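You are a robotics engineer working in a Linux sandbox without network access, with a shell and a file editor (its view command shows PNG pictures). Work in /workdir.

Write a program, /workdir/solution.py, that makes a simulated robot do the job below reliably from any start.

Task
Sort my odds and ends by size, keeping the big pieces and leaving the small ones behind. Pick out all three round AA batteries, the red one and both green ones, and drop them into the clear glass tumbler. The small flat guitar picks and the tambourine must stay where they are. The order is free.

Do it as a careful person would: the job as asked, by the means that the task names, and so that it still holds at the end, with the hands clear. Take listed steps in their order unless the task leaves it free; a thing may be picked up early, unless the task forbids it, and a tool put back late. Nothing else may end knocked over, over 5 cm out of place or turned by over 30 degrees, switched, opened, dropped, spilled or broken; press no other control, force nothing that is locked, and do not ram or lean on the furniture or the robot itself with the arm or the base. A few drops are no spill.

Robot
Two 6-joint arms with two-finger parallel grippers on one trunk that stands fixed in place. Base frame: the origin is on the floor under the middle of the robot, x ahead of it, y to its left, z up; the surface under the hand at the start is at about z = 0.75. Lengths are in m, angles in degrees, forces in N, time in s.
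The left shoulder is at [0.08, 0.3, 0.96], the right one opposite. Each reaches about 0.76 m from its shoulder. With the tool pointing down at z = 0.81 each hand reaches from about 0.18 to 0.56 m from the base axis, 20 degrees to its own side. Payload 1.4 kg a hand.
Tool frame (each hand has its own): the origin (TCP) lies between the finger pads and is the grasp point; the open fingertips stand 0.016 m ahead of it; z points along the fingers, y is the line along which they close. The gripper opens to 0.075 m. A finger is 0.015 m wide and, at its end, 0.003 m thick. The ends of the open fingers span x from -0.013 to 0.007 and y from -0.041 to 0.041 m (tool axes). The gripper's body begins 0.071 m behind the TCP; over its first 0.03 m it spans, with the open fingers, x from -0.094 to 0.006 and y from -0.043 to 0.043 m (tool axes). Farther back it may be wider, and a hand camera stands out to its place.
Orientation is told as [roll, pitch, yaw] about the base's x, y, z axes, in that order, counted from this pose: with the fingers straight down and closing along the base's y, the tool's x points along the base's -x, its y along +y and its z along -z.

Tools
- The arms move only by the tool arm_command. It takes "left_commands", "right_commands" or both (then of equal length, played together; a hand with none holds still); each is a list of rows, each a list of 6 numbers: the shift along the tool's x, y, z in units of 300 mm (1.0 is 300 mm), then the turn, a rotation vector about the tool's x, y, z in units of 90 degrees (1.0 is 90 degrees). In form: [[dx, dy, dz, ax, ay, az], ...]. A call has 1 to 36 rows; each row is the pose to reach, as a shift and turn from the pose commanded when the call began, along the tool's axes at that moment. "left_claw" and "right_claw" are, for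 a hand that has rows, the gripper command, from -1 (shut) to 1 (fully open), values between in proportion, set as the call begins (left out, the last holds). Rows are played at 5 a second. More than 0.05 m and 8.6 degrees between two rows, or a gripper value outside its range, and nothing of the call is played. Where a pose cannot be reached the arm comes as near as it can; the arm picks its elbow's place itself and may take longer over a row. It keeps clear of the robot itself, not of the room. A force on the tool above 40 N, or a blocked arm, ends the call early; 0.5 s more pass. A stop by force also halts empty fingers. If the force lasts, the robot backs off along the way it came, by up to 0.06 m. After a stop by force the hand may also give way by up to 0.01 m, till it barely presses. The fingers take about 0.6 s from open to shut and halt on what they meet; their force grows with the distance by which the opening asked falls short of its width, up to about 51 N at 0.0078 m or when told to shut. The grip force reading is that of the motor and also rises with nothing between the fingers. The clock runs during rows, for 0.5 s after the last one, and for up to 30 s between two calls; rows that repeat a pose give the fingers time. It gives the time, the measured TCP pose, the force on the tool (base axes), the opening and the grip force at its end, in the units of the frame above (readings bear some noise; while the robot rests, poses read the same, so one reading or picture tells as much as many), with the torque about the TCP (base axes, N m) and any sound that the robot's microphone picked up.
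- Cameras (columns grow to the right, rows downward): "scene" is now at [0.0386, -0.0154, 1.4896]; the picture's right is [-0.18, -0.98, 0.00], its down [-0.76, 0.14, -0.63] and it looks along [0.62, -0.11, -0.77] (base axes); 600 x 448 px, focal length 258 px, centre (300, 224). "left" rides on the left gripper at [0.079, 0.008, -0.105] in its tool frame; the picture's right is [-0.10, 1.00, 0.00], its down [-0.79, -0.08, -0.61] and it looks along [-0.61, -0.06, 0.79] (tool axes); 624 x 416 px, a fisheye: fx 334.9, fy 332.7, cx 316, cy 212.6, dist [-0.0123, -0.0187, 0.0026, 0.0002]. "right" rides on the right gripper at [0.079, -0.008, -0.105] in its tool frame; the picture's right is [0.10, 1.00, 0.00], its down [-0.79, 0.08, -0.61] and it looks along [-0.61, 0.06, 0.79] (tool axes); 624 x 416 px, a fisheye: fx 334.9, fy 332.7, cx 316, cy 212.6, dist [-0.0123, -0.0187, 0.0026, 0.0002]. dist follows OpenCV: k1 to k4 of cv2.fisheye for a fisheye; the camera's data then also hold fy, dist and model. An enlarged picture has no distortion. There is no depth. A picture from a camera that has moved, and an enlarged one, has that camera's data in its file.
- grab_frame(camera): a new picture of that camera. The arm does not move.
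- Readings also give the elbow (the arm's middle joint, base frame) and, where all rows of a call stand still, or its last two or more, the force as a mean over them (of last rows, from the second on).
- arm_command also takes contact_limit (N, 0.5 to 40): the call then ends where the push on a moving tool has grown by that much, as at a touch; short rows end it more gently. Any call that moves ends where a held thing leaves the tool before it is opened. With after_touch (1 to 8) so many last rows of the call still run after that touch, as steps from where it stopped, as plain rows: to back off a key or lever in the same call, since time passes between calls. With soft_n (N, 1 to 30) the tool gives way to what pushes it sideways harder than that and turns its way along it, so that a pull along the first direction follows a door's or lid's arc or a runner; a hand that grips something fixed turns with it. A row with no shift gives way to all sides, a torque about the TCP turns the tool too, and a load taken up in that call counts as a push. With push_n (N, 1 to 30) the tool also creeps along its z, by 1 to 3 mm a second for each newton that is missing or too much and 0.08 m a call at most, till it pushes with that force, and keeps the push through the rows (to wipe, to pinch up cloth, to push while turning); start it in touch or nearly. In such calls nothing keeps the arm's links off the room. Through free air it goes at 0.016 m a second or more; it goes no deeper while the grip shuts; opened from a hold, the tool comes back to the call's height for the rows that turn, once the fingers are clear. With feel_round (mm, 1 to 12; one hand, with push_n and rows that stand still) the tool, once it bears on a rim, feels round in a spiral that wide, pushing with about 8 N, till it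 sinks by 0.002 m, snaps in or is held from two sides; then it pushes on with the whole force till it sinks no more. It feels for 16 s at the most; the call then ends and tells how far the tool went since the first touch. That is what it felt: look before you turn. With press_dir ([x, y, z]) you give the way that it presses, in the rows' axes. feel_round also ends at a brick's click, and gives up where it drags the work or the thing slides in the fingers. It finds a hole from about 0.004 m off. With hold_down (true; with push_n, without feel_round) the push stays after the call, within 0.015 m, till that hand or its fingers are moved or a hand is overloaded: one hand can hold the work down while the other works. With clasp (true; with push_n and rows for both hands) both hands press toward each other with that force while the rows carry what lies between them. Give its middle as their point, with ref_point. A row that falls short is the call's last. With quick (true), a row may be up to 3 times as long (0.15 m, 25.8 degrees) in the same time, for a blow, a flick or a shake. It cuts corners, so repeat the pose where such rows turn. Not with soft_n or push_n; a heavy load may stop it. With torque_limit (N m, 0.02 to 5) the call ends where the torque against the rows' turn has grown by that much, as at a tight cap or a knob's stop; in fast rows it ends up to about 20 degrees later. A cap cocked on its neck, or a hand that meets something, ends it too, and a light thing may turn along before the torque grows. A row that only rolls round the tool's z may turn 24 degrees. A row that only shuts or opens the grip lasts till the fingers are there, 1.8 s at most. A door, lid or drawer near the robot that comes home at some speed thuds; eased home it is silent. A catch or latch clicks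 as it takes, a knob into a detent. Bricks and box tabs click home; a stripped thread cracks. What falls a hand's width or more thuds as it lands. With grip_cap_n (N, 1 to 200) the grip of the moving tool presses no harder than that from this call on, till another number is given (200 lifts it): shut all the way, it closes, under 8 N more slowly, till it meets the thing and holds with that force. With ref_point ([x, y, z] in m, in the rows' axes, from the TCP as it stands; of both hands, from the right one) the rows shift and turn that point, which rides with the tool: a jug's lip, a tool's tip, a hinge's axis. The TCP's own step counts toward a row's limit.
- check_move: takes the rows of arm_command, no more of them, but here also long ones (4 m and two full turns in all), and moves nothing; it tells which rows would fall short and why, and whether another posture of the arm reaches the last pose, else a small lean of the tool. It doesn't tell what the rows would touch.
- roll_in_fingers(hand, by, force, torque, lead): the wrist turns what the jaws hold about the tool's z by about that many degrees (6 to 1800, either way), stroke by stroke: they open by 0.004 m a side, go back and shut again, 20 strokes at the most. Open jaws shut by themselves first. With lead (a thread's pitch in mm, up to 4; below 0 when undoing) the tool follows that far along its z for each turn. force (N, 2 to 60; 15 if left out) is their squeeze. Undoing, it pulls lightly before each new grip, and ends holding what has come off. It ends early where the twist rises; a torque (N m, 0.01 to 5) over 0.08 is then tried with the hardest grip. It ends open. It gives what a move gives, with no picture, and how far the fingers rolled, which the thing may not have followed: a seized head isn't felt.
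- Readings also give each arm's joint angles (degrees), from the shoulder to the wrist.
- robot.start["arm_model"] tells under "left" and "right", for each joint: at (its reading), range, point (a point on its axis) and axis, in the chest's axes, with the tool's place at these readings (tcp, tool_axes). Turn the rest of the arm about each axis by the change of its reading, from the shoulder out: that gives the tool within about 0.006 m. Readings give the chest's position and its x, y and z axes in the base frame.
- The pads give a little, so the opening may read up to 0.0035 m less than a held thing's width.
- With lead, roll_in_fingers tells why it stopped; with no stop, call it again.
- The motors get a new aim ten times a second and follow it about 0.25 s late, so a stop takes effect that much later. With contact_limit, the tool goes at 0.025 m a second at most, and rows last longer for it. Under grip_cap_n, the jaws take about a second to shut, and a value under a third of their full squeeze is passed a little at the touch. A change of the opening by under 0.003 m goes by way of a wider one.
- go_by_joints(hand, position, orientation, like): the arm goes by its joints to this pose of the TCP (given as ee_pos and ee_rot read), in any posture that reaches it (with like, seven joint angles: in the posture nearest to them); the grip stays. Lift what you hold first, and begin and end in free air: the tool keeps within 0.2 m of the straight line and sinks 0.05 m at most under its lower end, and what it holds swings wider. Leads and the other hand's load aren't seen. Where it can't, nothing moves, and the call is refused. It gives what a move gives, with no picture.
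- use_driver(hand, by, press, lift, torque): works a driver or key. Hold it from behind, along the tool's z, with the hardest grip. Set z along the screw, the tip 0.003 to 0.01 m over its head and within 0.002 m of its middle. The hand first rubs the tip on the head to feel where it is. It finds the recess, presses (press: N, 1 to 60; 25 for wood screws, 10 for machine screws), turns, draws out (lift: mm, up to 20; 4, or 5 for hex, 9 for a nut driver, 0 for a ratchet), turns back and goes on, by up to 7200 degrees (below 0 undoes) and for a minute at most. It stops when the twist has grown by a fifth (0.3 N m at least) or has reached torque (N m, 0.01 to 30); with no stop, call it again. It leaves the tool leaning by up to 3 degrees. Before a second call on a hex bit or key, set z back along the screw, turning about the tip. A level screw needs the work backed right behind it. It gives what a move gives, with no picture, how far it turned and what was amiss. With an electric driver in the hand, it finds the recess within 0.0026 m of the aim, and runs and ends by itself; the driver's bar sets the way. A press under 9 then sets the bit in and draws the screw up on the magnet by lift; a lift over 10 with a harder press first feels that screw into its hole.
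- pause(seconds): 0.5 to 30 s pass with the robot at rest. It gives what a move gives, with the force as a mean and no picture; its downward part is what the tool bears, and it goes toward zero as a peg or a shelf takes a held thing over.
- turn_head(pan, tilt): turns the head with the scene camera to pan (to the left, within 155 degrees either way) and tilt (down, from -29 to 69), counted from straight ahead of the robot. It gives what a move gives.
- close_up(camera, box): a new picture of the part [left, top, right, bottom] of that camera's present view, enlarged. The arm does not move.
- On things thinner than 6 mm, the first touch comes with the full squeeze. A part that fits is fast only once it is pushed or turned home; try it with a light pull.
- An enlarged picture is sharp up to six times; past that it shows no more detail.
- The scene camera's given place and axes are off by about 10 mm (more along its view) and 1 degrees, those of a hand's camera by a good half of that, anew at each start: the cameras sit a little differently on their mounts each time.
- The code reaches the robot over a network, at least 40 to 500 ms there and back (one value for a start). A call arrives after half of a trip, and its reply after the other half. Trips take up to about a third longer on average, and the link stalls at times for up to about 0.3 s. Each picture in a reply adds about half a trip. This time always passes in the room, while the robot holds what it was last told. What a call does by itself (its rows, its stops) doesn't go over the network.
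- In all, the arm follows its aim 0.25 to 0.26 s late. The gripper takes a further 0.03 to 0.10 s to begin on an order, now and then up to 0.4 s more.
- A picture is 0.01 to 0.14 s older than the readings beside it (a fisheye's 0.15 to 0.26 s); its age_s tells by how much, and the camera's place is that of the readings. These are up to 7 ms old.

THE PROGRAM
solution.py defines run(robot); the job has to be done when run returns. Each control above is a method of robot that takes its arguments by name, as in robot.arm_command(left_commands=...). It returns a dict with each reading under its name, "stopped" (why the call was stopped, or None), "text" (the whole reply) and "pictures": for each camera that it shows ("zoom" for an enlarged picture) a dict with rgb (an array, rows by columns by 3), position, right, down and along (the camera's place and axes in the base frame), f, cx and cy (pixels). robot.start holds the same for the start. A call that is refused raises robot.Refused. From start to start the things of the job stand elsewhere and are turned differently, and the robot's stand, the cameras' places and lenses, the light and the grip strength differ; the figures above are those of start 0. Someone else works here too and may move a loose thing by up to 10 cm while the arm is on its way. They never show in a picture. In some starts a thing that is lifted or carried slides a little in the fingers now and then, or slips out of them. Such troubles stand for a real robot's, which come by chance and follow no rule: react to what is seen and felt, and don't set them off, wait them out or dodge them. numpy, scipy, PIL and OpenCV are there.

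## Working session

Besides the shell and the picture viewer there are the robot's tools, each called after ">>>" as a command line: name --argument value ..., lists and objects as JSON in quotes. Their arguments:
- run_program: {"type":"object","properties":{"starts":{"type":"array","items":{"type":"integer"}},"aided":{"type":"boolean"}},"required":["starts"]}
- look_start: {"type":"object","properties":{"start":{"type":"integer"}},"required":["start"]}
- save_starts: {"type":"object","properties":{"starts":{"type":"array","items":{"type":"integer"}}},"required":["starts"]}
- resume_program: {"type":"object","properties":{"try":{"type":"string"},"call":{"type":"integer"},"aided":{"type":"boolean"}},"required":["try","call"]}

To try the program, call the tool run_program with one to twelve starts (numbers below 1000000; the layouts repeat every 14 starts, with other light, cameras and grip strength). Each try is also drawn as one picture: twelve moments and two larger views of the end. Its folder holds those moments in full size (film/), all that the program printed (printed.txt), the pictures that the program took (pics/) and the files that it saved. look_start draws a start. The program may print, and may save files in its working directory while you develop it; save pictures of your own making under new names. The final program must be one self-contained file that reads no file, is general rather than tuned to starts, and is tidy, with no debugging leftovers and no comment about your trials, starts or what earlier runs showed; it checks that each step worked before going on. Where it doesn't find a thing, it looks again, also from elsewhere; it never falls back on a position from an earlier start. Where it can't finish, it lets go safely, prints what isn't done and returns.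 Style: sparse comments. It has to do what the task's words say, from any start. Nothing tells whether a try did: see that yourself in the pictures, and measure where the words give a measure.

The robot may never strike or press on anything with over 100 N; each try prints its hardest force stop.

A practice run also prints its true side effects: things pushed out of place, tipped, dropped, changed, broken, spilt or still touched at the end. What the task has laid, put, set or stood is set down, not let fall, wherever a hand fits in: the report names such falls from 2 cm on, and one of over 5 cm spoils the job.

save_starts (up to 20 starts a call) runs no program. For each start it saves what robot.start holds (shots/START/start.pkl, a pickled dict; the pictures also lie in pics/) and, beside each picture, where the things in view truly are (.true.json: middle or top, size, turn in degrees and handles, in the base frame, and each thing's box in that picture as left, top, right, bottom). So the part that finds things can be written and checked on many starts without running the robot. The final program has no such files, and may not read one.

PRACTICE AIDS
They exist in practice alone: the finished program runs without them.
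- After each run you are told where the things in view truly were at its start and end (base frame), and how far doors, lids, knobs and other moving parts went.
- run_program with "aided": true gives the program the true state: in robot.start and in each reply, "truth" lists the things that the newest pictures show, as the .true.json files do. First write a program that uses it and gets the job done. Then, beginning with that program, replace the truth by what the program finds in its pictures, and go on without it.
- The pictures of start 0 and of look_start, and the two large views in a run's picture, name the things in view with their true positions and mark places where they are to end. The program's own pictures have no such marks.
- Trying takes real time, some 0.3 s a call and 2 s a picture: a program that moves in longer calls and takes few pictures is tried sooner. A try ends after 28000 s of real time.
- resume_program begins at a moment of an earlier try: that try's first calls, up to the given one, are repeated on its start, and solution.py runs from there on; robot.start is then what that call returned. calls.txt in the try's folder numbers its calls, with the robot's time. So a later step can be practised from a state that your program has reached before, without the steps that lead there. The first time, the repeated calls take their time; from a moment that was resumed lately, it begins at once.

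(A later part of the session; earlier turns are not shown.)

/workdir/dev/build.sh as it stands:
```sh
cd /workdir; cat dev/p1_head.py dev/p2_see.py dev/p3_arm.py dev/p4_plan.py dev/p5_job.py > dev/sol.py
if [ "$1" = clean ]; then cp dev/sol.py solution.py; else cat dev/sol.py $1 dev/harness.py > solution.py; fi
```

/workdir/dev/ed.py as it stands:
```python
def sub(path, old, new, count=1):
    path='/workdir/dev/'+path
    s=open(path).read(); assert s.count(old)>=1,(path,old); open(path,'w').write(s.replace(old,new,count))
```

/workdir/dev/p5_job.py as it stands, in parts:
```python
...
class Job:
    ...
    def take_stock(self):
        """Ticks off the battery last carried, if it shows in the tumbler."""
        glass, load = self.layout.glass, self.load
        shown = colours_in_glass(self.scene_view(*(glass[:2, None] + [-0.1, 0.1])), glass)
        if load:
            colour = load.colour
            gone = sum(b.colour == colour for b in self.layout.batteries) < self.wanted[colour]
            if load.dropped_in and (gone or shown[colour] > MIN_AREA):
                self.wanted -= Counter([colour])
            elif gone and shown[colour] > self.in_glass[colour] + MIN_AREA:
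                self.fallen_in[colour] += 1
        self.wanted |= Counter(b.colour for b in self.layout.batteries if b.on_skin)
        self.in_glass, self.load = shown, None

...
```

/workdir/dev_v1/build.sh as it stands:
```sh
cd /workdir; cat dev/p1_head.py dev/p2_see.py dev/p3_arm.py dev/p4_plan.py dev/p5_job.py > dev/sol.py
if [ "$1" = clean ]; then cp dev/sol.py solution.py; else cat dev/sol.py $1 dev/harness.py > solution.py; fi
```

View /workdir/pics/m1.png

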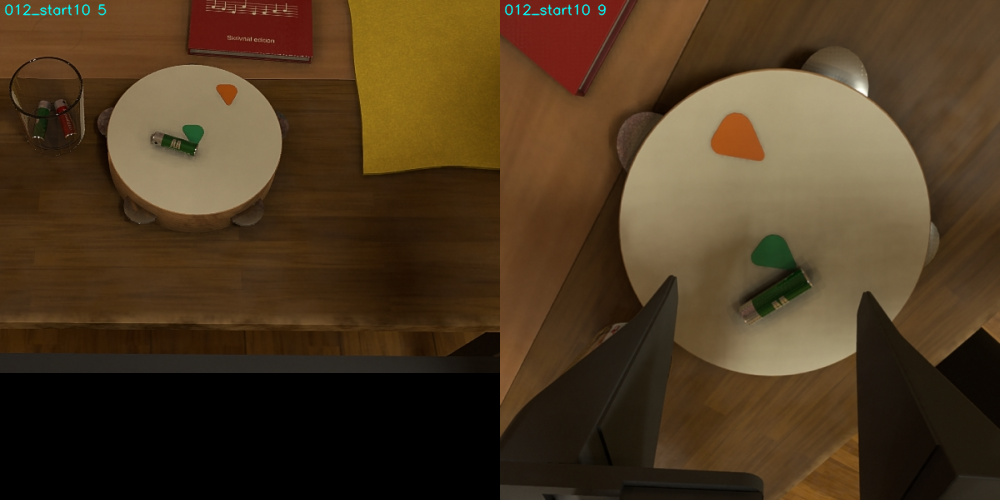

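```bash
cd /workdir && python - <<'EOF'
import sys; sys.path.insert(0,'/workdir/dev')
from ed import sub
sub('p5_job.py','self.wanted |= Counter(b.colour for b in self.layout.batteries if b.on_skin)','self.wanted |= Counter({b.colour for b in self.layout.batteries if b.on_skin})')
EOF
sh dev/build.sh clean; python -c "
import ast;s=open('solution.py').read();ast.parse(s);print(len(s.splitlines()),max(map(len,s.splitlines())))"; grep -n "#" solution.py | cut -c1-130; grep -n "print(\|open(\|pickle\|truth" solution.py; sed -n '/def size_up/,/def sight_rim/p' solution.py; cp solution.py dev/final_candidate1.py
```

```text
1137 100
28:# Where the left hand searches the table from (x, y, yaw, tilt); the right one mirrors it.
37:# Tool frame: a fingertip's near corner, the part of the pads that holds, the hand camera.
41:# A finger's outline in the hand camera: tool x, distance out from its pad, tool z.
83:# ---------------------------------------------------------------- seeing
387:                # The side in view lies nearer to the camera than the axis does.
470:# ---------------------------------------------------------------- arms
636:            # Rows are relative; naming the pose outright clears what a stop left of the aim.
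651:# ---------------------------------------------------------------- planning
813:# ---------------------------------------------------------------- the job
931:        # If the picks don't show the same offset, something was moved since the survey.
1005:        # The glass stands upright, so its seeming lean is the error in the hand's read turn.
1032:        # From straight above, a battery that has slid in the fingers still clears the rim.
1048:        # A last look that the glass is still there; lower down the fingers hide the rim.
1132:        print(f"The robot refused a call: {refusal}")
1137:    print(job.report())
    def size_up(self, battery, grip):
        """From above the battery: it and its surroundings in the arm's own readings, or None."""
        arm, layout = grip.arm, self.layout
        if not arm.move(hover(grip.pose), FULL_OPENING):
            return None
        view = arm.look()
        expected = replace(battery, centre=battery.centre + arm.scene_error)
        found, local = self.spot(view.corrected(arm.height_error * UP), expected, 0.07)
        if found is None:
            self.unconfirmed.append(battery.centre)
        if found is None or arm.camera_shift is None:
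            return None
        offset = found.centre - battery.centre
        # If the picks don't show the same offset, something was moved since the survey.
        gaps = [span(old + offset, new) for old in layout.picks for new in local.picks]
        if min(gaps, default=0) > 0.02 and not self.failed_grips(battery):
            return None
        local.glass = layout.glass + offset
        if layout.tambourine is not None:
            local.tambourine = layout.tambourine + offset
        if not battery.on_skin and span(battery.centre, layout.glass) < 0.055:
            local.glass = self.sight_rim(arm, view, local.glass, 0.045, 0.015)
            if local.glass is None or span(found.centre, local.glass) < BORE_R:
                return None
            local.glass[2] = RIM_Z
        arm.scene_error = offset
        return found, local

    def pick_up(self, battery, rough):
        """Takes the battery about as the grip `rough` has it; gives the load, or None."""
        for _ in range(2):
            sized = rough and self.size_up(battery, rough)
            if sized is None:
                return None
            found, local = sized
            if abs(wrap(found.yaw - battery.yaw, 180)) < 20:
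                grip = cheapest(filter(rough.is_like, grips(rough.arm, found, local)))
                return grip and self.grasp(found, grip, local.picks)
            battery.yaw = found.yaw
            rough = cheapest(grips(rough.arm, battery, self.layout))
        return None

    def grasp(self, planned, grip, picks):
        """Goes down round the battery, watching it, and shuts; gives the load, or None."""
        arm = grip.arm

        def pose_for(now):
            turn = wrap(now.yaw - planned.yaw, 180)
            lever = Rotation.from_euler("z", turn, degrees=True).apply(
                grip.pose.position - planned.centre)
            return replace(grip.pose, position=now.centre + lever + arm.height_error * UP,
                           yaw=grip.pose.yaw + turn)

        found = planned
        for _ in range(3):
            if not arm.lower_to(pose_for(found).moved(0.035 * UP), grip.opening, stride=0.015):
                return None
            found = self.follow(arm, found)
            if found is None or not arm.touch_down(pose_for(found)):
                return None
            error = arm.pose.position[2] - grip.pose.position[2]
            if abs(error) > 0.03:
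                return None
            arm.height_error = error
            found = self.follow(arm, found)
            if found is None:
                return None
            along, across = np.abs(heading(grip.pose.yaw + np.array([0, 90]))
                                   @ (pose_for(found).position - arm.pose.position))
            if (along < (0.004 if grip.by_ends else 0.009)
                    and across < (grip.opening - grip.width) / 2):
                if gap_to_picks(arm.pose, grip.opening, picks) < 0.002:
                    arm.ease_off(0.002)
                arm.set_fingers(0.0, grip_cap_n=GRIP_FORCE)
                if grip.holds():
                    pose = arm.pose
                    outline = (found.outline() + error * UP - pose.position) @ pose.axes
                    return Load(found.colour, grip, outline - [0, outline[:, 1].mean(), 0])
                arm.set_fingers(grip.opening)
            arm.rise(arm.pose.position[2] + 0.06)
        return None

    def sight_rim(self, arm, view, guess, reach, slack):
```

>>> run_program --starts '[2100,2101,2102,2103,2104,2105,2106,2107,2108,2109,2110,2111]'

```text
start 2100: the program ran to its end; ended at 124 s after 94 calls; force stops 0; side effects: none; picture: runs/013_start2100/film.png
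truly, at the start (base frame, m): aa battery middle [0.465, -0.11, 0.805], turned -90.0 degrees; tumbler middle [0.378, 0.143, 0.796], turned 18.0 degrees; aa battery middle [0.375, -0.11, 0.805], turned -90.0 degrees; aa battery middle [0.39, -0.195, 0.805], turned -90.0 degrees; guitar pick middle [0.474, -0.189, 0.799], turned -90.0 degrees; guitar pick middle [0.419, -0.149, 0.799], turned -90.0 degrees; headphone lead middle [0.665, 0.316, 0.76]; microphone lead middle [0.772, 0.392, 0.762]; headphones middle [0.78, 0.12, 0.783], turned -90.0 degrees; usb stick middle [0.625, 0.645, 0.754], turned -20.0 degrees; microfibre cloth middle [0.56, -0.516, 0.753], its own corners [[0.395, -0.347, 0.753], [0.393, -0.67, 0.754], [0.716, -0.678, 0.753], [0.718, -0.355, 0.755]], 100% lying open; usb stick middle [0.679, 0.632, 0.754], turned -6.0 degrees
truly, at the end (base frame, m): aa battery middle [0.365, 0.15, 0.777], turned -119.0 degrees; tumbler middle [0.378, 0.143, 0.796], turned 18.0 degrees; aa battery middle [0.38, 0.134, 0.777], turned 44.0 degrees; aa battery middle [0.389, 0.153, 0.769], turned 132.0 degrees; guitar pick middle [0.474, -0.189, 0.799], turned -90.0 degrees; guitar pick middle [0.419, -0.149, 0.799], turned -90.0 degrees; microfibre cloth middle [0.56, -0.516, 0.753], its own corners [[0.395, -0.347, 0.753], [0.393, -0.67, 0.754], [0.716, -0.678, 0.753], [0.718, -0.355, 0.755]], 100% lying open; tambourine middle [0.425, -0.151, 0.774], turned -90.0 degrees
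truly, parts that move: tape stop key slides from 0 (shut) to 4 (open) mm: -0 at the start, -0 to -0 on the way, -0 at the end; tape play key slides from 0 (shut) to 4 (open) mm: -0 at the start, -0 to -0 on the way, -0 at the end; tape rewind key slides from 0 (shut) to 4 (open) mm: -0 at the start, -0 to -0 on the way, -0 at the end; cassette lid turns from 0 (shut) to 105 (open) degrees: -0 at the start, -0 to -0 on the way, -0 at the end
All three batteries are in the tumbler.

start 2101: the program ran to its end; ended at 127 s after 83 calls; force stops 0; side effects: none; picture: runs/013_start2101/film.png
truly, at the start (base frame, m): aa battery middle [0.465, -0.06, 0.805], turned -90.0 degrees; tumbler middle [0.398, 0.195, 0.796], turned 163.0 degrees; aa battery middle [0.375, -0.06, 0.805], turned -90.0 degrees; aa battery middle [0.39, -0.145, 0.805], turned -90.0 degrees; guitar pick middle [0.474, -0.139, 0.799], turned -90.0 degrees; guitar pick middle [0.419, -0.099, 0.799], turned -90.0 degrees; tambourine middle [0.425, -0.101, 0.774], turned -90.0 degrees
truly, at the end (base frame, m): aa battery middle [0.396, 0.187, 0.785], turned -152.0 degrees; tumbler middle [0.398, 0.195, 0.796], turned 164.0 degrees; aa battery middle [0.411, 0.203, 0.775], turned 121.0 degrees; aa battery middle [0.391, 0.199, 0.769], turned -88.0 degrees; guitar pick middle [0.474, -0.139, 0.799], turned -90.0 degrees; guitar pick middle [0.419, -0.099, 0.799], turned -90.0 degrees; microfibre cloth middle [0.56, -0.466, 0.753], its own corners [[0.395, -0.297, 0.753], [0.393, -0.62, 0.754], [0.716, -0.628, 0.753], [0.718, -0.305, 0.755]], 100% lying open; tambourine middle [0.425, -0.101, 0.774], turned -90.0 degrees
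truly, parts that move: tape stop key slides from 0 (shut) to 4 (open) mm: -0 at the start, -0 to -0 on the way, -0 at the end; tape play key slides from 0 (shut) to 4 (open) mm: -0 at the start, -0 to -0 on the way, -0 at the end; tape rewind key slides from 0 (shut) to 4 (open) mm: -0 at the start, -0 to -0 on the way, -0 at the end; cassette lid turns from 0 (shut) to 105 (open) degrees: -0 at the start, -0 to -0 on the way, -0 at the end
All three batteries are in the tumbler.

start 2102: the program ran to its end; ended at 125 s after 85 calls; force stops 0; side effects: none; picture: runs/013_start2102/film.png
truly, at the start (base frame, m): aa battery middle [0.465, -0.06, 0.805], turned -90.0 degrees; tumbler middle [0.413, 0.095, 0.796], turned -100.0 degrees; aa battery middle [0.375, -0.06, 0.805], turned -90.0 degrees; aa battery middle [0.39, -0.145, 0.805], turned -90.0 degrees; guitar pick middle [0.474, -0.139, 0.799], turned -90.0 degrees; guitar pick middle [0.419, -0.099, 0.799], turned -90.0 degrees; headphone lead middle [0.665, 0.366, 0.76]; tambourine middle [0.425, -0.101, 0.774], turned -90.0 degrees; headphones middle [0.78, 0.17, 0.783], turned -90.0 degrees; microphone lead middle [0.772, 0.442, 0.762]
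truly, at the end (base frame, m): aa battery middle [0.411, 0.091, 0.775], turned -126.0 degrees; tumbler middle [0.413, 0.095, 0.796], turned -100.0 degrees; aa battery middle [0.423, 0.085, 0.769], turned -137.0 degrees; aa battery middle [0.4, 0.101, 0.769], turned -115.0 degrees; guitar pick middle [0.474, -0.139, 0.799], turned -90.0 degrees; guitar pick middle [0.419, -0.099, 0.799], turned -90.0 degrees; microfibre cloth middle [0.56, -0.466, 0.753], its own corners [[0.395, -0.297, 0.753], [0.393, -0.62, 0.754], [0.716, -0.628, 0.753], [0.718, -0.305, 0.755]], 100% lying open; tambourine middle [0.426, -0.101, 0.774], turned -90.0 degrees
truly, parts that move: tape stop key slides from 0 (shut) to 4 (open) mm: -0 at the start, -0 to -0 on the way, -0 at the end; tape play key slides from 0 (shut) to 4 (open) mm: -0 at the start, -0 to -0 on the way, -0 at the end; tape rewind key slides from 0 (shut) to 4 (open) mm: -0 at the start, -0 to -0 on the way, -0 at the end; cassette lid turns from 0 (shut) to 105 (open) degrees: -0 at the start, -0 to -0 on the way, -0 at the end
All three batteries are in the tumbler.

start 2103: the program ran to its end; ended at 112 s after 85 calls; force stops 0; side effects: none; picture: runs/013_start2103/film.png
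truly, at the start (base frame, m): aa battery middle [0.465, -0.06, 0.805], turned -90.0 degrees; tumbler middle [0.407, 0.094, 0.796], turned -170.0 degrees; aa battery middle [0.375, -0.06, 0.805], turned -90.0 degrees; aa battery middle [0.39, -0.145, 0.805], turned -90.0 degrees; guitar pick middle [0.474, -0.139, 0.799], turned -90.0 degrees; guitar pick middle [0.419, -0.099, 0.799], turned -90.0 degrees; tambourine middle [0.425, -0.1, 0.774], turned -90.0 degrees
truly, at the end (base frame, m): aa battery middle [0.414, 0.081, 0.774], turned -152.0 degrees; tumbler middle [0.407, 0.094, 0.796], turned -169.0 degrees; aa battery middle [0.411, 0.096, 0.769], turned -144.0 degrees; aa battery middle [0.399, 0.105, 0.769], turned -144.0 degrees; guitar pick middle [0.473, -0.139, 0.799], turned -90.0 degrees; guitar pick middle [0.418, -0.099, 0.799], turned -90.0 degrees; microfibre cloth middle [0.561, -0.466, 0.753], its own corners [[0.395, -0.296, 0.753], [0.393, -0.62, 0.754], [0.716, -0.628, 0.753], [0.718, -0.305, 0.755]], 100% lying open; tambourine middle [0.424, -0.101, 0.774], turned -90.0 degrees
truly, parts that move: tape stop key slides from 0 (shut) to 4 (open) mm: -0 at the start, -0 to -0 on the way, -0 at the end; tape play key slides from 0 (shut) to 4 (open) mm: -0 at the start, -0 to -0 on the way, -0 at the end; tape rewind key slides from 0 (shut) to 4 (open) mm: -0 at the start, -0 to -0 on the way, -0 at the end; cassette lid turns from 0 (shut) to 105 (open) degrees: -0 at the start, -0 to -0 on the way, -0 at the end
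All three batteries are in the tumbler.

start 2104: the program ran to its end; ended at 160 s after 97 calls; force stops 0; side effects: none; picture: runs/013_start2104/film.png
truly, at the start (base frame, m): aa battery middle [0.465, -0.06, 0.805], turned -90.0 degrees; tumbler middle [0.383, 0.181, 0.796], turned -56.0 degrees; aa battery middle [0.375, -0.06, 0.805], turned -90.0 degrees; aa battery middle [0.39, -0.145, 0.805], turned -90.0 degrees; guitar pick middle [0.474, -0.139, 0.799], turned -90.0 degrees; guitar pick middle [0.419, -0.099, 0.799], turned -90.0 degrees; tambourine middle [0.425, -0.1, 0.774], turned -90.0 degrees
truly, at the end (base frame, m): aa battery middle [0.369, 0.182, 0.769], turned -94.0 degrees; tumbler middle [0.383, 0.181, 0.796], turned -56.0 degrees; aa battery middle [0.383, 0.177, 0.769], turned -94.0 degrees; aa battery middle [0.397, 0.18, 0.77], turned -93.0 degrees; guitar pick middle [0.473, -0.139, 0.799], turned -90.0 degrees; guitar pick middle [0.418, -0.099, 0.799], turned -90.0 degrees; microfibre cloth middle [0.561, -0.466, 0.753], its own corners [[0.395, -0.296, 0.753], [0.393, -0.62, 0.754], [0.716, -0.628, 0.753], [0.718, -0.305, 0.755]], 100% lying open; tambourine middle [0.425, -0.1, 0.774], turned -90.0 degrees
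truly, parts that move: tape stop key slides from 0 (shut) to 4 (open) mm: -0 at the start, -0 to -0 on the way, -0 at the end; tape play key slides from 0 (shut) to 4 (open) mm: -0 at the start, -0 to -0 on the way, -0 at the end; tape rewind key slides from 0 (shut) to 4 (open) mm: -0 at the start, -0 to -0 on the way, -0 at the end; cassette lid turns from 0 (shut) to 105 (open) degrees: -0 at the start, -0 to -0 on the way, -0 at the end; right speaker power switch slides from 0 (shut) to 6 (open) mm: 6 at the start, 6 to 6 on the way, 6 at the end
All three batteries are in the tumbler.

start 2105: the program ran to its end; ended at 122 s after 84 calls; force stops 0; side effects: none; picture: runs/013_start2105/film.png
truly, at the start (base frame, m): aa battery middle [0.465, -0.11, 0.805], turned -90.0 degrees; tumbler middle [0.437, 0.104, 0.796], turned 47.0 degrees; aa battery middle [0.375, -0.11, 0.805], turned -90.0 degrees; aa battery middle [0.39, -0.195, 0.805], turned -90.0 degrees; guitar pick middle [0.474, -0.189, 0.799], turned -90.0 degrees; guitar pick middle [0.419, -0.149, 0.799], turned -90.0 degrees; tambourine middle [0.425, -0.15, 0.774], turned -90.0 degrees; headphone lead middle [0.665, 0.317, 0.76]
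truly, at the end (base frame, m): aa battery middle [0.446, 0.102, 0.769], turned -93.0 degrees; tumbler middle [0.437, 0.104, 0.796], turned 47.0 degrees; aa battery middle [0.444, 0.106, 0.783], turned -79.0 degrees; aa battery middle [0.425, 0.109, 0.769], turned -111.0 degrees; guitar pick middle [0.474, -0.189, 0.799], turned -90.0 degrees; guitar pick middle [0.419, -0.149, 0.799], turned -90.0 degrees; tambourine middle [0.425, -0.15, 0.774], turned -90.0 degrees; microfibre cloth middle [0.561, -0.516, 0.753], its own corners [[0.395, -0.346, 0.753], [0.393, -0.67, 0.754], [0.716, -0.678, 0.753], [0.718, -0.355, 0.755]], 100% lying open
truly, parts that move: tape stop key slides from 0 (shut) to 4 (open) mm: -0 at the start, -0 to -0 on the way, -0 at the end; tape play key slides from 0 (shut) to 4 (open) mm: -0 at the start, -0 to -0 on the way, -0 at the end; tape rewind key slides from 0 (shut) to 4 (open) mm: -0 at the start, -0 to -0 on the way, -0 at the end; cassette lid turns from 0 (shut) to 105 (open) degrees: -0 at the start, -0 to -0 on the way, -0 at the end
All three batteries are in the tumbler.

start 2106: the program ran to its end; ended at 113 s after 86 calls; force stops 0; side effects: none; picture: runs/013_start2106/film.png
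truly, at the start (base frame, m): aa battery middle [0.465, -0.01, 0.805], turned -90.0 degrees; tumbler middle [0.414, 0.184, 0.796], turned -150.0 degrees; aa battery middle [0.375, -0.01, 0.805], turned -90.0 degrees; aa battery middle [0.39, -0.095, 0.805], turned -90.0 degrees; guitar pick middle [0.474, -0.089, 0.799], turned -90.0 degrees; guitar pick middle [0.419, -0.049, 0.799], turned -90.0 degrees; microfibre cloth middle [0.561, -0.416, 0.753], its own corners [[0.395, -0.246, 0.753], [0.393, -0.57, 0.754], [0.716, -0.578, 0.753], [0.718, -0.255, 0.755]], 100% lying open; tambourine middle [0.425, -0.05, 0.774], turned -90.0 degrees; song book middle [0.665, -0.135, 0.757], turned -95.0 degrees
truly, at the end (base frame, m): aa battery middle [0.428, 0.176, 0.778], turned -121.0 degrees; tumbler middle [0.414, 0.184, 0.796], turned -150.0 degrees; aa battery middle [0.417, 0.185, 0.769], turned -161.0 degrees; aa battery middle [0.409, 0.198, 0.769], turned -161.0 degrees; guitar pick middle [0.475, -0.089, 0.799], turned -90.0 degrees; guitar pick middle [0.42, -0.049, 0.799], turned -90.0 degrees; microfibre cloth middle [0.561, -0.416, 0.753], its own corners [[0.395, -0.246, 0.753], [0.393, -0.57, 0.754], [0.716, -0.578, 0.753], [0.718, -0.255, 0.755]], 100% lying open
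truly, parts that move: tape stop key slides from 0 (shut) to 4 (open) mm: -0 at the start, -0 to -0 on the way, -0 at the end; tape play key slides from 0 (shut) to 4 (open) mm: -0 at the start, -0 to -0 on the way, -0 at the end; tape rewind key slides from 0 (shut) to 4 (open) mm: -0 at the start, -0 to -0 on the way, -0 at the end; cassette lid turns from 0 (shut) to 105 (open) degrees: -0 at the start, -0 to -0 on the way, -0 at the end
All three batteries are in the tumbler.

start 2107: the program ran to its end; ended at 128 s after 96 calls; force stops 0; side effects: none; picture: runs/013_start2107/film.png
truly, at the start (base frame, m): aa battery middle [0.415, -0.01, 0.805], turned -90.0 degrees; tumbler middle [0.34, 0.253, 0.796], turned 101.0 degrees; aa battery middle [0.325, -0.01, 0.805], turned -90.0 degrees; aa battery middle [0.34, -0.095, 0.805], turned -90.0 degrees; guitar pick middle [0.424, -0.089, 0.799], turned -90.0 degrees; guitar pick middle [0.369, -0.049, 0.799], turned -90.0 degrees; microfibre cloth middle [0.511, -0.416, 0.753], its own corners [[0.345, -0.246, 0.753], [0.343, -0.57, 0.754], [0.666, -0.578, 0.753], [0.668, -0.255, 0.755]], 100% lying open; tambourine middle [0.375, -0.05, 0.774], turned -90.0 degrees; song book middle [0.615, -0.135, 0.757], turned -95.0 degrees; right speaker power switch middle [0.803, -0.258, 1.024], slid to 0.006 (shut 0.0, open 0.006); cassette middle [0.778, -0.145, 0.755], turned -86.0 degrees; right speaker volume knob middle [0.806, -0.255, 1.068], turned to 135.0 degrees (shut 0.0, open 270.0)
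truly, at the end (base frame, m): aa battery middle [0.328, 0.26, 0.769], turned -119.0 degrees; tumbler middle [0.34, 0.253, 0.796], turned 101.0 degrees; aa battery middle [0.337, 0.249, 0.769], turned -119.0 degrees; aa battery middle [0.352, 0.246, 0.769], turned -119.0 degrees; guitar pick middle [0.424, -0.089, 0.799], turned -90.0 degrees; guitar pick middle [0.369, -0.049, 0.799], turned -90.0 degrees; microfibre cloth middle [0.511, -0.416, 0.753], its own corners [[0.345, -0.246, 0.753], [0.343, -0.57, 0.754], [0.666, -0.578, 0.753], [0.668, -0.255, 0.755]], 100% lying open; headphone lead middle [0.615, 0.417, 0.76]
truly, parts that move: right speaker power switch slides from 0 (shut) to 6 (open) mm: 6 at the start, 6 to 6 on the way, 6 at the end; right speaker volume knob turns from 0 (shut) to 270 (open) degrees: 135 at the start, 135 to 135 on the way, 135 at the end; tape stop key slides from 0 (shut) to 4 (open) mm: -0 at the start, -0 to -0 on the way, -0 at the end; tape play key slides from 0 (shut) to 4 (open) mm: -0 at the start, -0 to -0 on the way, -0 at the end; tape rewind key slides from 0 (shut) to 4 (open) mm: -0 at the start, -0 to -0 on the way, -0 at the end; cassette lid turns from 0 (shut) to 105 (open) degrees: -0 at the start, -0 to -0 on the way, -0 at the end
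All three batteries are in the tumbler.

start 2108: the program ran to its end; ended at 125 s after 85 calls; force stops 0; side effects: none; picture: runs/013_start2108/film.png
truly, at the start (base frame, m): aa battery middle [0.465, -0.01, 0.805], turned -90.0 degrees; tumbler middle [0.324, 0.199, 0.796], turned -40.0 degrees; aa battery middle [0.375, -0.01, 0.805], turned -90.0 degrees; aa battery middle [0.39, -0.095, 0.805], turned -90.0 degrees; guitar pick middle [0.474, -0.089, 0.799], turned -90.0 degrees; guitar pick middle [0.419, -0.049, 0.799], turned -90.0 degrees; microfibre cloth middle [0.561, -0.416, 0.753], its own corners [[0.395, -0.246, 0.753], [0.393, -0.57, 0.754], [0.716, -0.578, 0.753], [0.718, -0.255, 0.755]], 100% lying open; tambourine middle [0.425, -0.05, 0.774], turned -90.0 degrees; song book middle [0.665, -0.135, 0.757], turned -95.0 degrees
truly, at the end (base frame, m): aa battery middle [0.323, 0.206, 0.775], turned -79.0 degrees; tumbler middle [0.324, 0.199, 0.796], turned -40.0 degrees; aa battery middle [0.338, 0.199, 0.769], turned -92.0 degrees; aa battery middle [0.312, 0.194, 0.769], turned -66.0 degrees; guitar pick middle [0.474, -0.089, 0.799], turned -90.0 degrees; guitar pick middle [0.419, -0.049, 0.799], turned -90.0 degrees; microfibre cloth middle [0.561, -0.416, 0.753], its own corners [[0.395, -0.246, 0.753], [0.393, -0.57, 0.754], [0.716, -0.578, 0.753], [0.718, -0.255, 0.755]], 100% lying open
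truly, parts that move: tape stop key slides from 0 (shut) to 4 (open) mm: -0 at the start, -0 to -0 on the way, -0 at the end; tape play key slides from 0 (shut) to 4 (open) mm: -0 at the start, -0 to -0 on the way, -0 at the end; tape rewind key slides from 0 (shut) to 4 (open) mm: -0 at the start, -0 to -0 on the way, -0 at the end; cassette lid turns from 0 (shut) to 105 (open) degrees: -0 at the start, -0 to -0 on the way, -0 at the end
All three batteries are in the tumbler.

start 2109: the program ran to its end; ended at 110 s after 85 calls; force stops 0; side effects: none; picture: runs/013_start2109/film.png
truly, at the start (base frame, m): aa battery middle [0.415, -0.11, 0.805], turned -90.0 degrees; tumbler middle [0.368, 0.144, 0.796], turned -71.0 degrees; aa battery middle [0.325, -0.11, 0.805], turned -90.0 degrees; aa battery middle [0.34, -0.195, 0.805], turned -90.0 degrees; guitar pick middle [0.424, -0.189, 0.799], turned -90.0 degrees; guitar pick middle [0.369, -0.149, 0.799], turned -90.0 degrees; tambourine middle [0.375, -0.15, 0.774], turned -90.0 degrees; headphone lead middle [0.615, 0.316, 0.76]; song book middle [0.615, -0.235, 0.757], turned -95.0 degrees
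truly, at the end (base frame, m): aa battery middle [0.38, 0.145, 0.769], turned -77.0 degrees; tumbler middle [0.368, 0.144, 0.796], turned -71.0 degrees; aa battery middle [0.383, 0.144, 0.783], turned -91.0 degrees; aa battery middle [0.356, 0.146, 0.769], turned -99.0 degrees; guitar pick middle [0.424, -0.189, 0.799], turned -90.0 degrees; guitar pick middle [0.369, -0.149, 0.799], turned -90.0 degrees; microfibre cloth middle [0.51, -0.516, 0.753], its own corners [[0.345, -0.347, 0.753], [0.343, -0.67, 0.754], [0.666, -0.678, 0.753], [0.668, -0.355, 0.755]], 100% lying open; tambourine middle [0.375, -0.151, 0.774], turned -90.0 degrees
truly, parts that move: tape stop key slides from 0 (shut) to 4 (open) mm: -0 at the start, -0 to -0 on the way, -0 at the end; tape play key slides from 0 (shut) to 4 (open) mm: -0 at the start, -0 to -0 on the way, -0 at the end; tape rewind key slides from 0 (shut) to 4 (open) mm: -0 at the start, -0 to -0 on the way, -0 at the end; cassette lid turns from 0 (shut) to 105 (open) degrees: -0 at the start, -0 to -0 on the way, -0 at the end
All three batteries are in the tumbler.

start 2110: the program ran to its end; ended at 140 s after 84 calls; force stops 0; side effects: none; picture: runs/013_start2110/film.png
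truly, at the start (base frame, m): aa battery middle [0.465, -0.01, 0.805], turned -90.0 degrees; tumbler middle [0.454, 0.112, 0.796], turned -173.0 degrees; aa battery middle [0.375, -0.01, 0.805], turned -90.0 degrees; aa battery middle [0.39, -0.095, 0.805], turned -90.0 degrees; guitar pick middle [0.474, -0.089, 0.799], turned -90.0 degrees; guitar pick middle [0.419, -0.049, 0.799], turned -90.0 degrees; microfibre cloth middle [0.561, -0.416, 0.753], its own corners [[0.395, -0.246, 0.753], [0.393, -0.57, 0.754], [0.716, -0.578, 0.753], [0.718, -0.255, 0.755]], 100% lying open; tambourine middle [0.425, -0.05, 0.774], turned -90.0 degrees; song book middle [0.665, -0.135, 0.757], turned -95.0 degrees
truly, at the end (base frame, m): aa battery middle [0.456, 0.117, 0.774], turned -122.0 degrees; tumbler middle [0.454, 0.112, 0.796], turned -173.0 degrees; aa battery middle [0.464, 0.102, 0.769], turned 44.0 degrees; aa battery middle [0.442, 0.118, 0.769], turned -116.0 degrees; guitar pick middle [0.473, -0.089, 0.799], turned -90.0 degrees; guitar pick middle [0.418, -0.049, 0.799], turned -90.0 degrees; microfibre cloth middle [0.561, -0.416, 0.753], its own corners [[0.395, -0.246, 0.753], [0.393, -0.57, 0.754], [0.716, -0.578, 0.753], [0.718, -0.255, 0.755]], 100% lying open
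truly, parts that move: tape stop key slides from 0 (shut) to 4 (open) mm: -0 at the start, -0 to -0 on the way, -0 at the end; tape play key slides from 0 (shut) to 4 (open) mm: -0 at the start, -0 to -0 on the way, -0 at the end; tape rewind key slides from 0 (shut) to 4 (open) mm: -0 at the start, -0 to -0 on the way, -0 at the end; cassette lid turns from 0 (shut) to 105 (open) degrees: -0 at the start, -0 to -0 on the way, -0 at the end
All three batteries are in the tumbler.

start 2111: the program ran to its end; ended at 117 s after 90 calls; force stops 0; side effects: none; picture: runs/013_start2111/film.png
truly, at the start (base frame, m): aa battery middle [0.465, -0.06, 0.805], turned -90.0 degrees; tumbler middle [0.395, 0.24, 0.796], turned 149.0 degrees; aa battery middle [0.375, -0.06, 0.805], turned -90.0 degrees; aa battery middle [0.39, -0.145, 0.805], turned -90.0 degrees; guitar pick middle [0.474, -0.139, 0.799], turned -90.0 degrees; guitar pick middle [0.419, -0.099, 0.799], turned -90.0 degrees; tambourine middle [0.425, -0.1, 0.774], turned -90.0 degrees
truly, at the end (base frame, m): aa battery middle [0.394, 0.255, 0.783], turned -175.0 degrees; tumbler middle [0.395, 0.24, 0.796], turned 149.0 degrees; aa battery middle [0.4, 0.233, 0.769], turned -125.0 degrees; aa battery middle [0.389, 0.244, 0.769], turned -123.0 degrees; guitar pick middle [0.474, -0.139, 0.799], turned -90.0 degrees; guitar pick middle [0.419, -0.099, 0.799], turned -90.0 degrees; microfibre cloth middle [0.561, -0.466, 0.753], its own corners [[0.395, -0.296, 0.753], [0.393, -0.62, 0.754], [0.716, -0.628, 0.753], [0.718, -0.305, 0.755]], 100% lying open
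truly, parts that move: tape stop key slides from 0 (shut) to 4 (open) mm: -0 at the start, -0 to -0 on the way, -0 at the end; tape play key slides from 0 (shut) to 4 (open) mm: -0 at the start, -0 to -0 on the way, -0 at the end; tape rewind key slides from 0 (shut) to 4 (open) mm: -0 at the start, -0 to -0 on the way, -0 at the end; cassette lid turns from 0 (shut) to 105 (open) degrees: -0 at the start, -0 to -0 on the way, -0 at the end
All three batteries are in the tumbler.
```

```bash
cd /workdir && ls runs/013_start2100 runs/013_start2100/pics | tr '\n' ' ' | cut -c1-900; echo; grep -hv "arm_command$\|close_up$\|go_by_joints$\|turn_head$\|grab_frame$" runs/013_*/calls.txt | head; sed -n 45,47p runs/009_start105/calls.txt; for d in runs/013_*; do echo $d $(grep go_by $d/calls.txt | cut -d' ' -f1 | tr '\n' ' '); done
```

```text
runs/013_start2100: calls.txt film film.png pics printed.txt solution.py  runs/013_start2100/pics: 000_left.json 000_left.png 000_right.json 000_right.png 000_scene.json 000_scene.png 008_scene.json 008_scene.png 009_zoom.json 009_zoom.png 010_zoom.json 010_zoom.png 011_zoom.json 011_zoom.png 014_zoom.json 014_zoom.png 016_zoom.json 016_zoom.png 021_zoom.json 021_zoom.png 026_zoom.json 026_zoom.png 030_zoom.json 030_zoom.png 032_zoom.json 032_zoom.png 040_zoom.json 040_zoom.png 041_zoom.json 041_zoom.png 042_zoom.json 042_zoom.png 045_zoom.json 045_zoom.png 047_zoom.json 047_zoom.png 052_zoom.json 052_zoom.png 053_zoom.json 053_zoom.png 054_zoom.json 054_zoom.png 057_zoom.json 057_zoom.png 059_zoom.json 059_zoom.png 064_zoom.json 064_zoom.png 069_zoom.json 069_zoom.png 073_zoom.json 073_zoom.png 075_zoom.json 075_zoom.png 083_zoom.json 083_zoom.png 084_zoom.json 084_zoom.png 085_zoom.jso

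45 63.6 s arm_command
46 66.5 s arm_command
47 71.1 s arm_command
runs/013_start2100 2 5 32 42 67 91
runs/013_start2101 2 4 31 55 80
runs/013_start2102 2 5 32 57 82
runs/013_start2103 2 4 32 57 82
runs/013_start2104 2 4 16 41 67 94
runs/013_start2105 2 4 30 56 81
runs/013_start2106 3 5 32 57 83
runs/013_start2107 3 5 33 43 68 93
runs/013_start2108 3 5 32 57 82
runs/013_start2109 2 4 32 57 82
runs/013_start2110 3 5 31 56 81
runs/013_start2111 2 4 34 61 87
```

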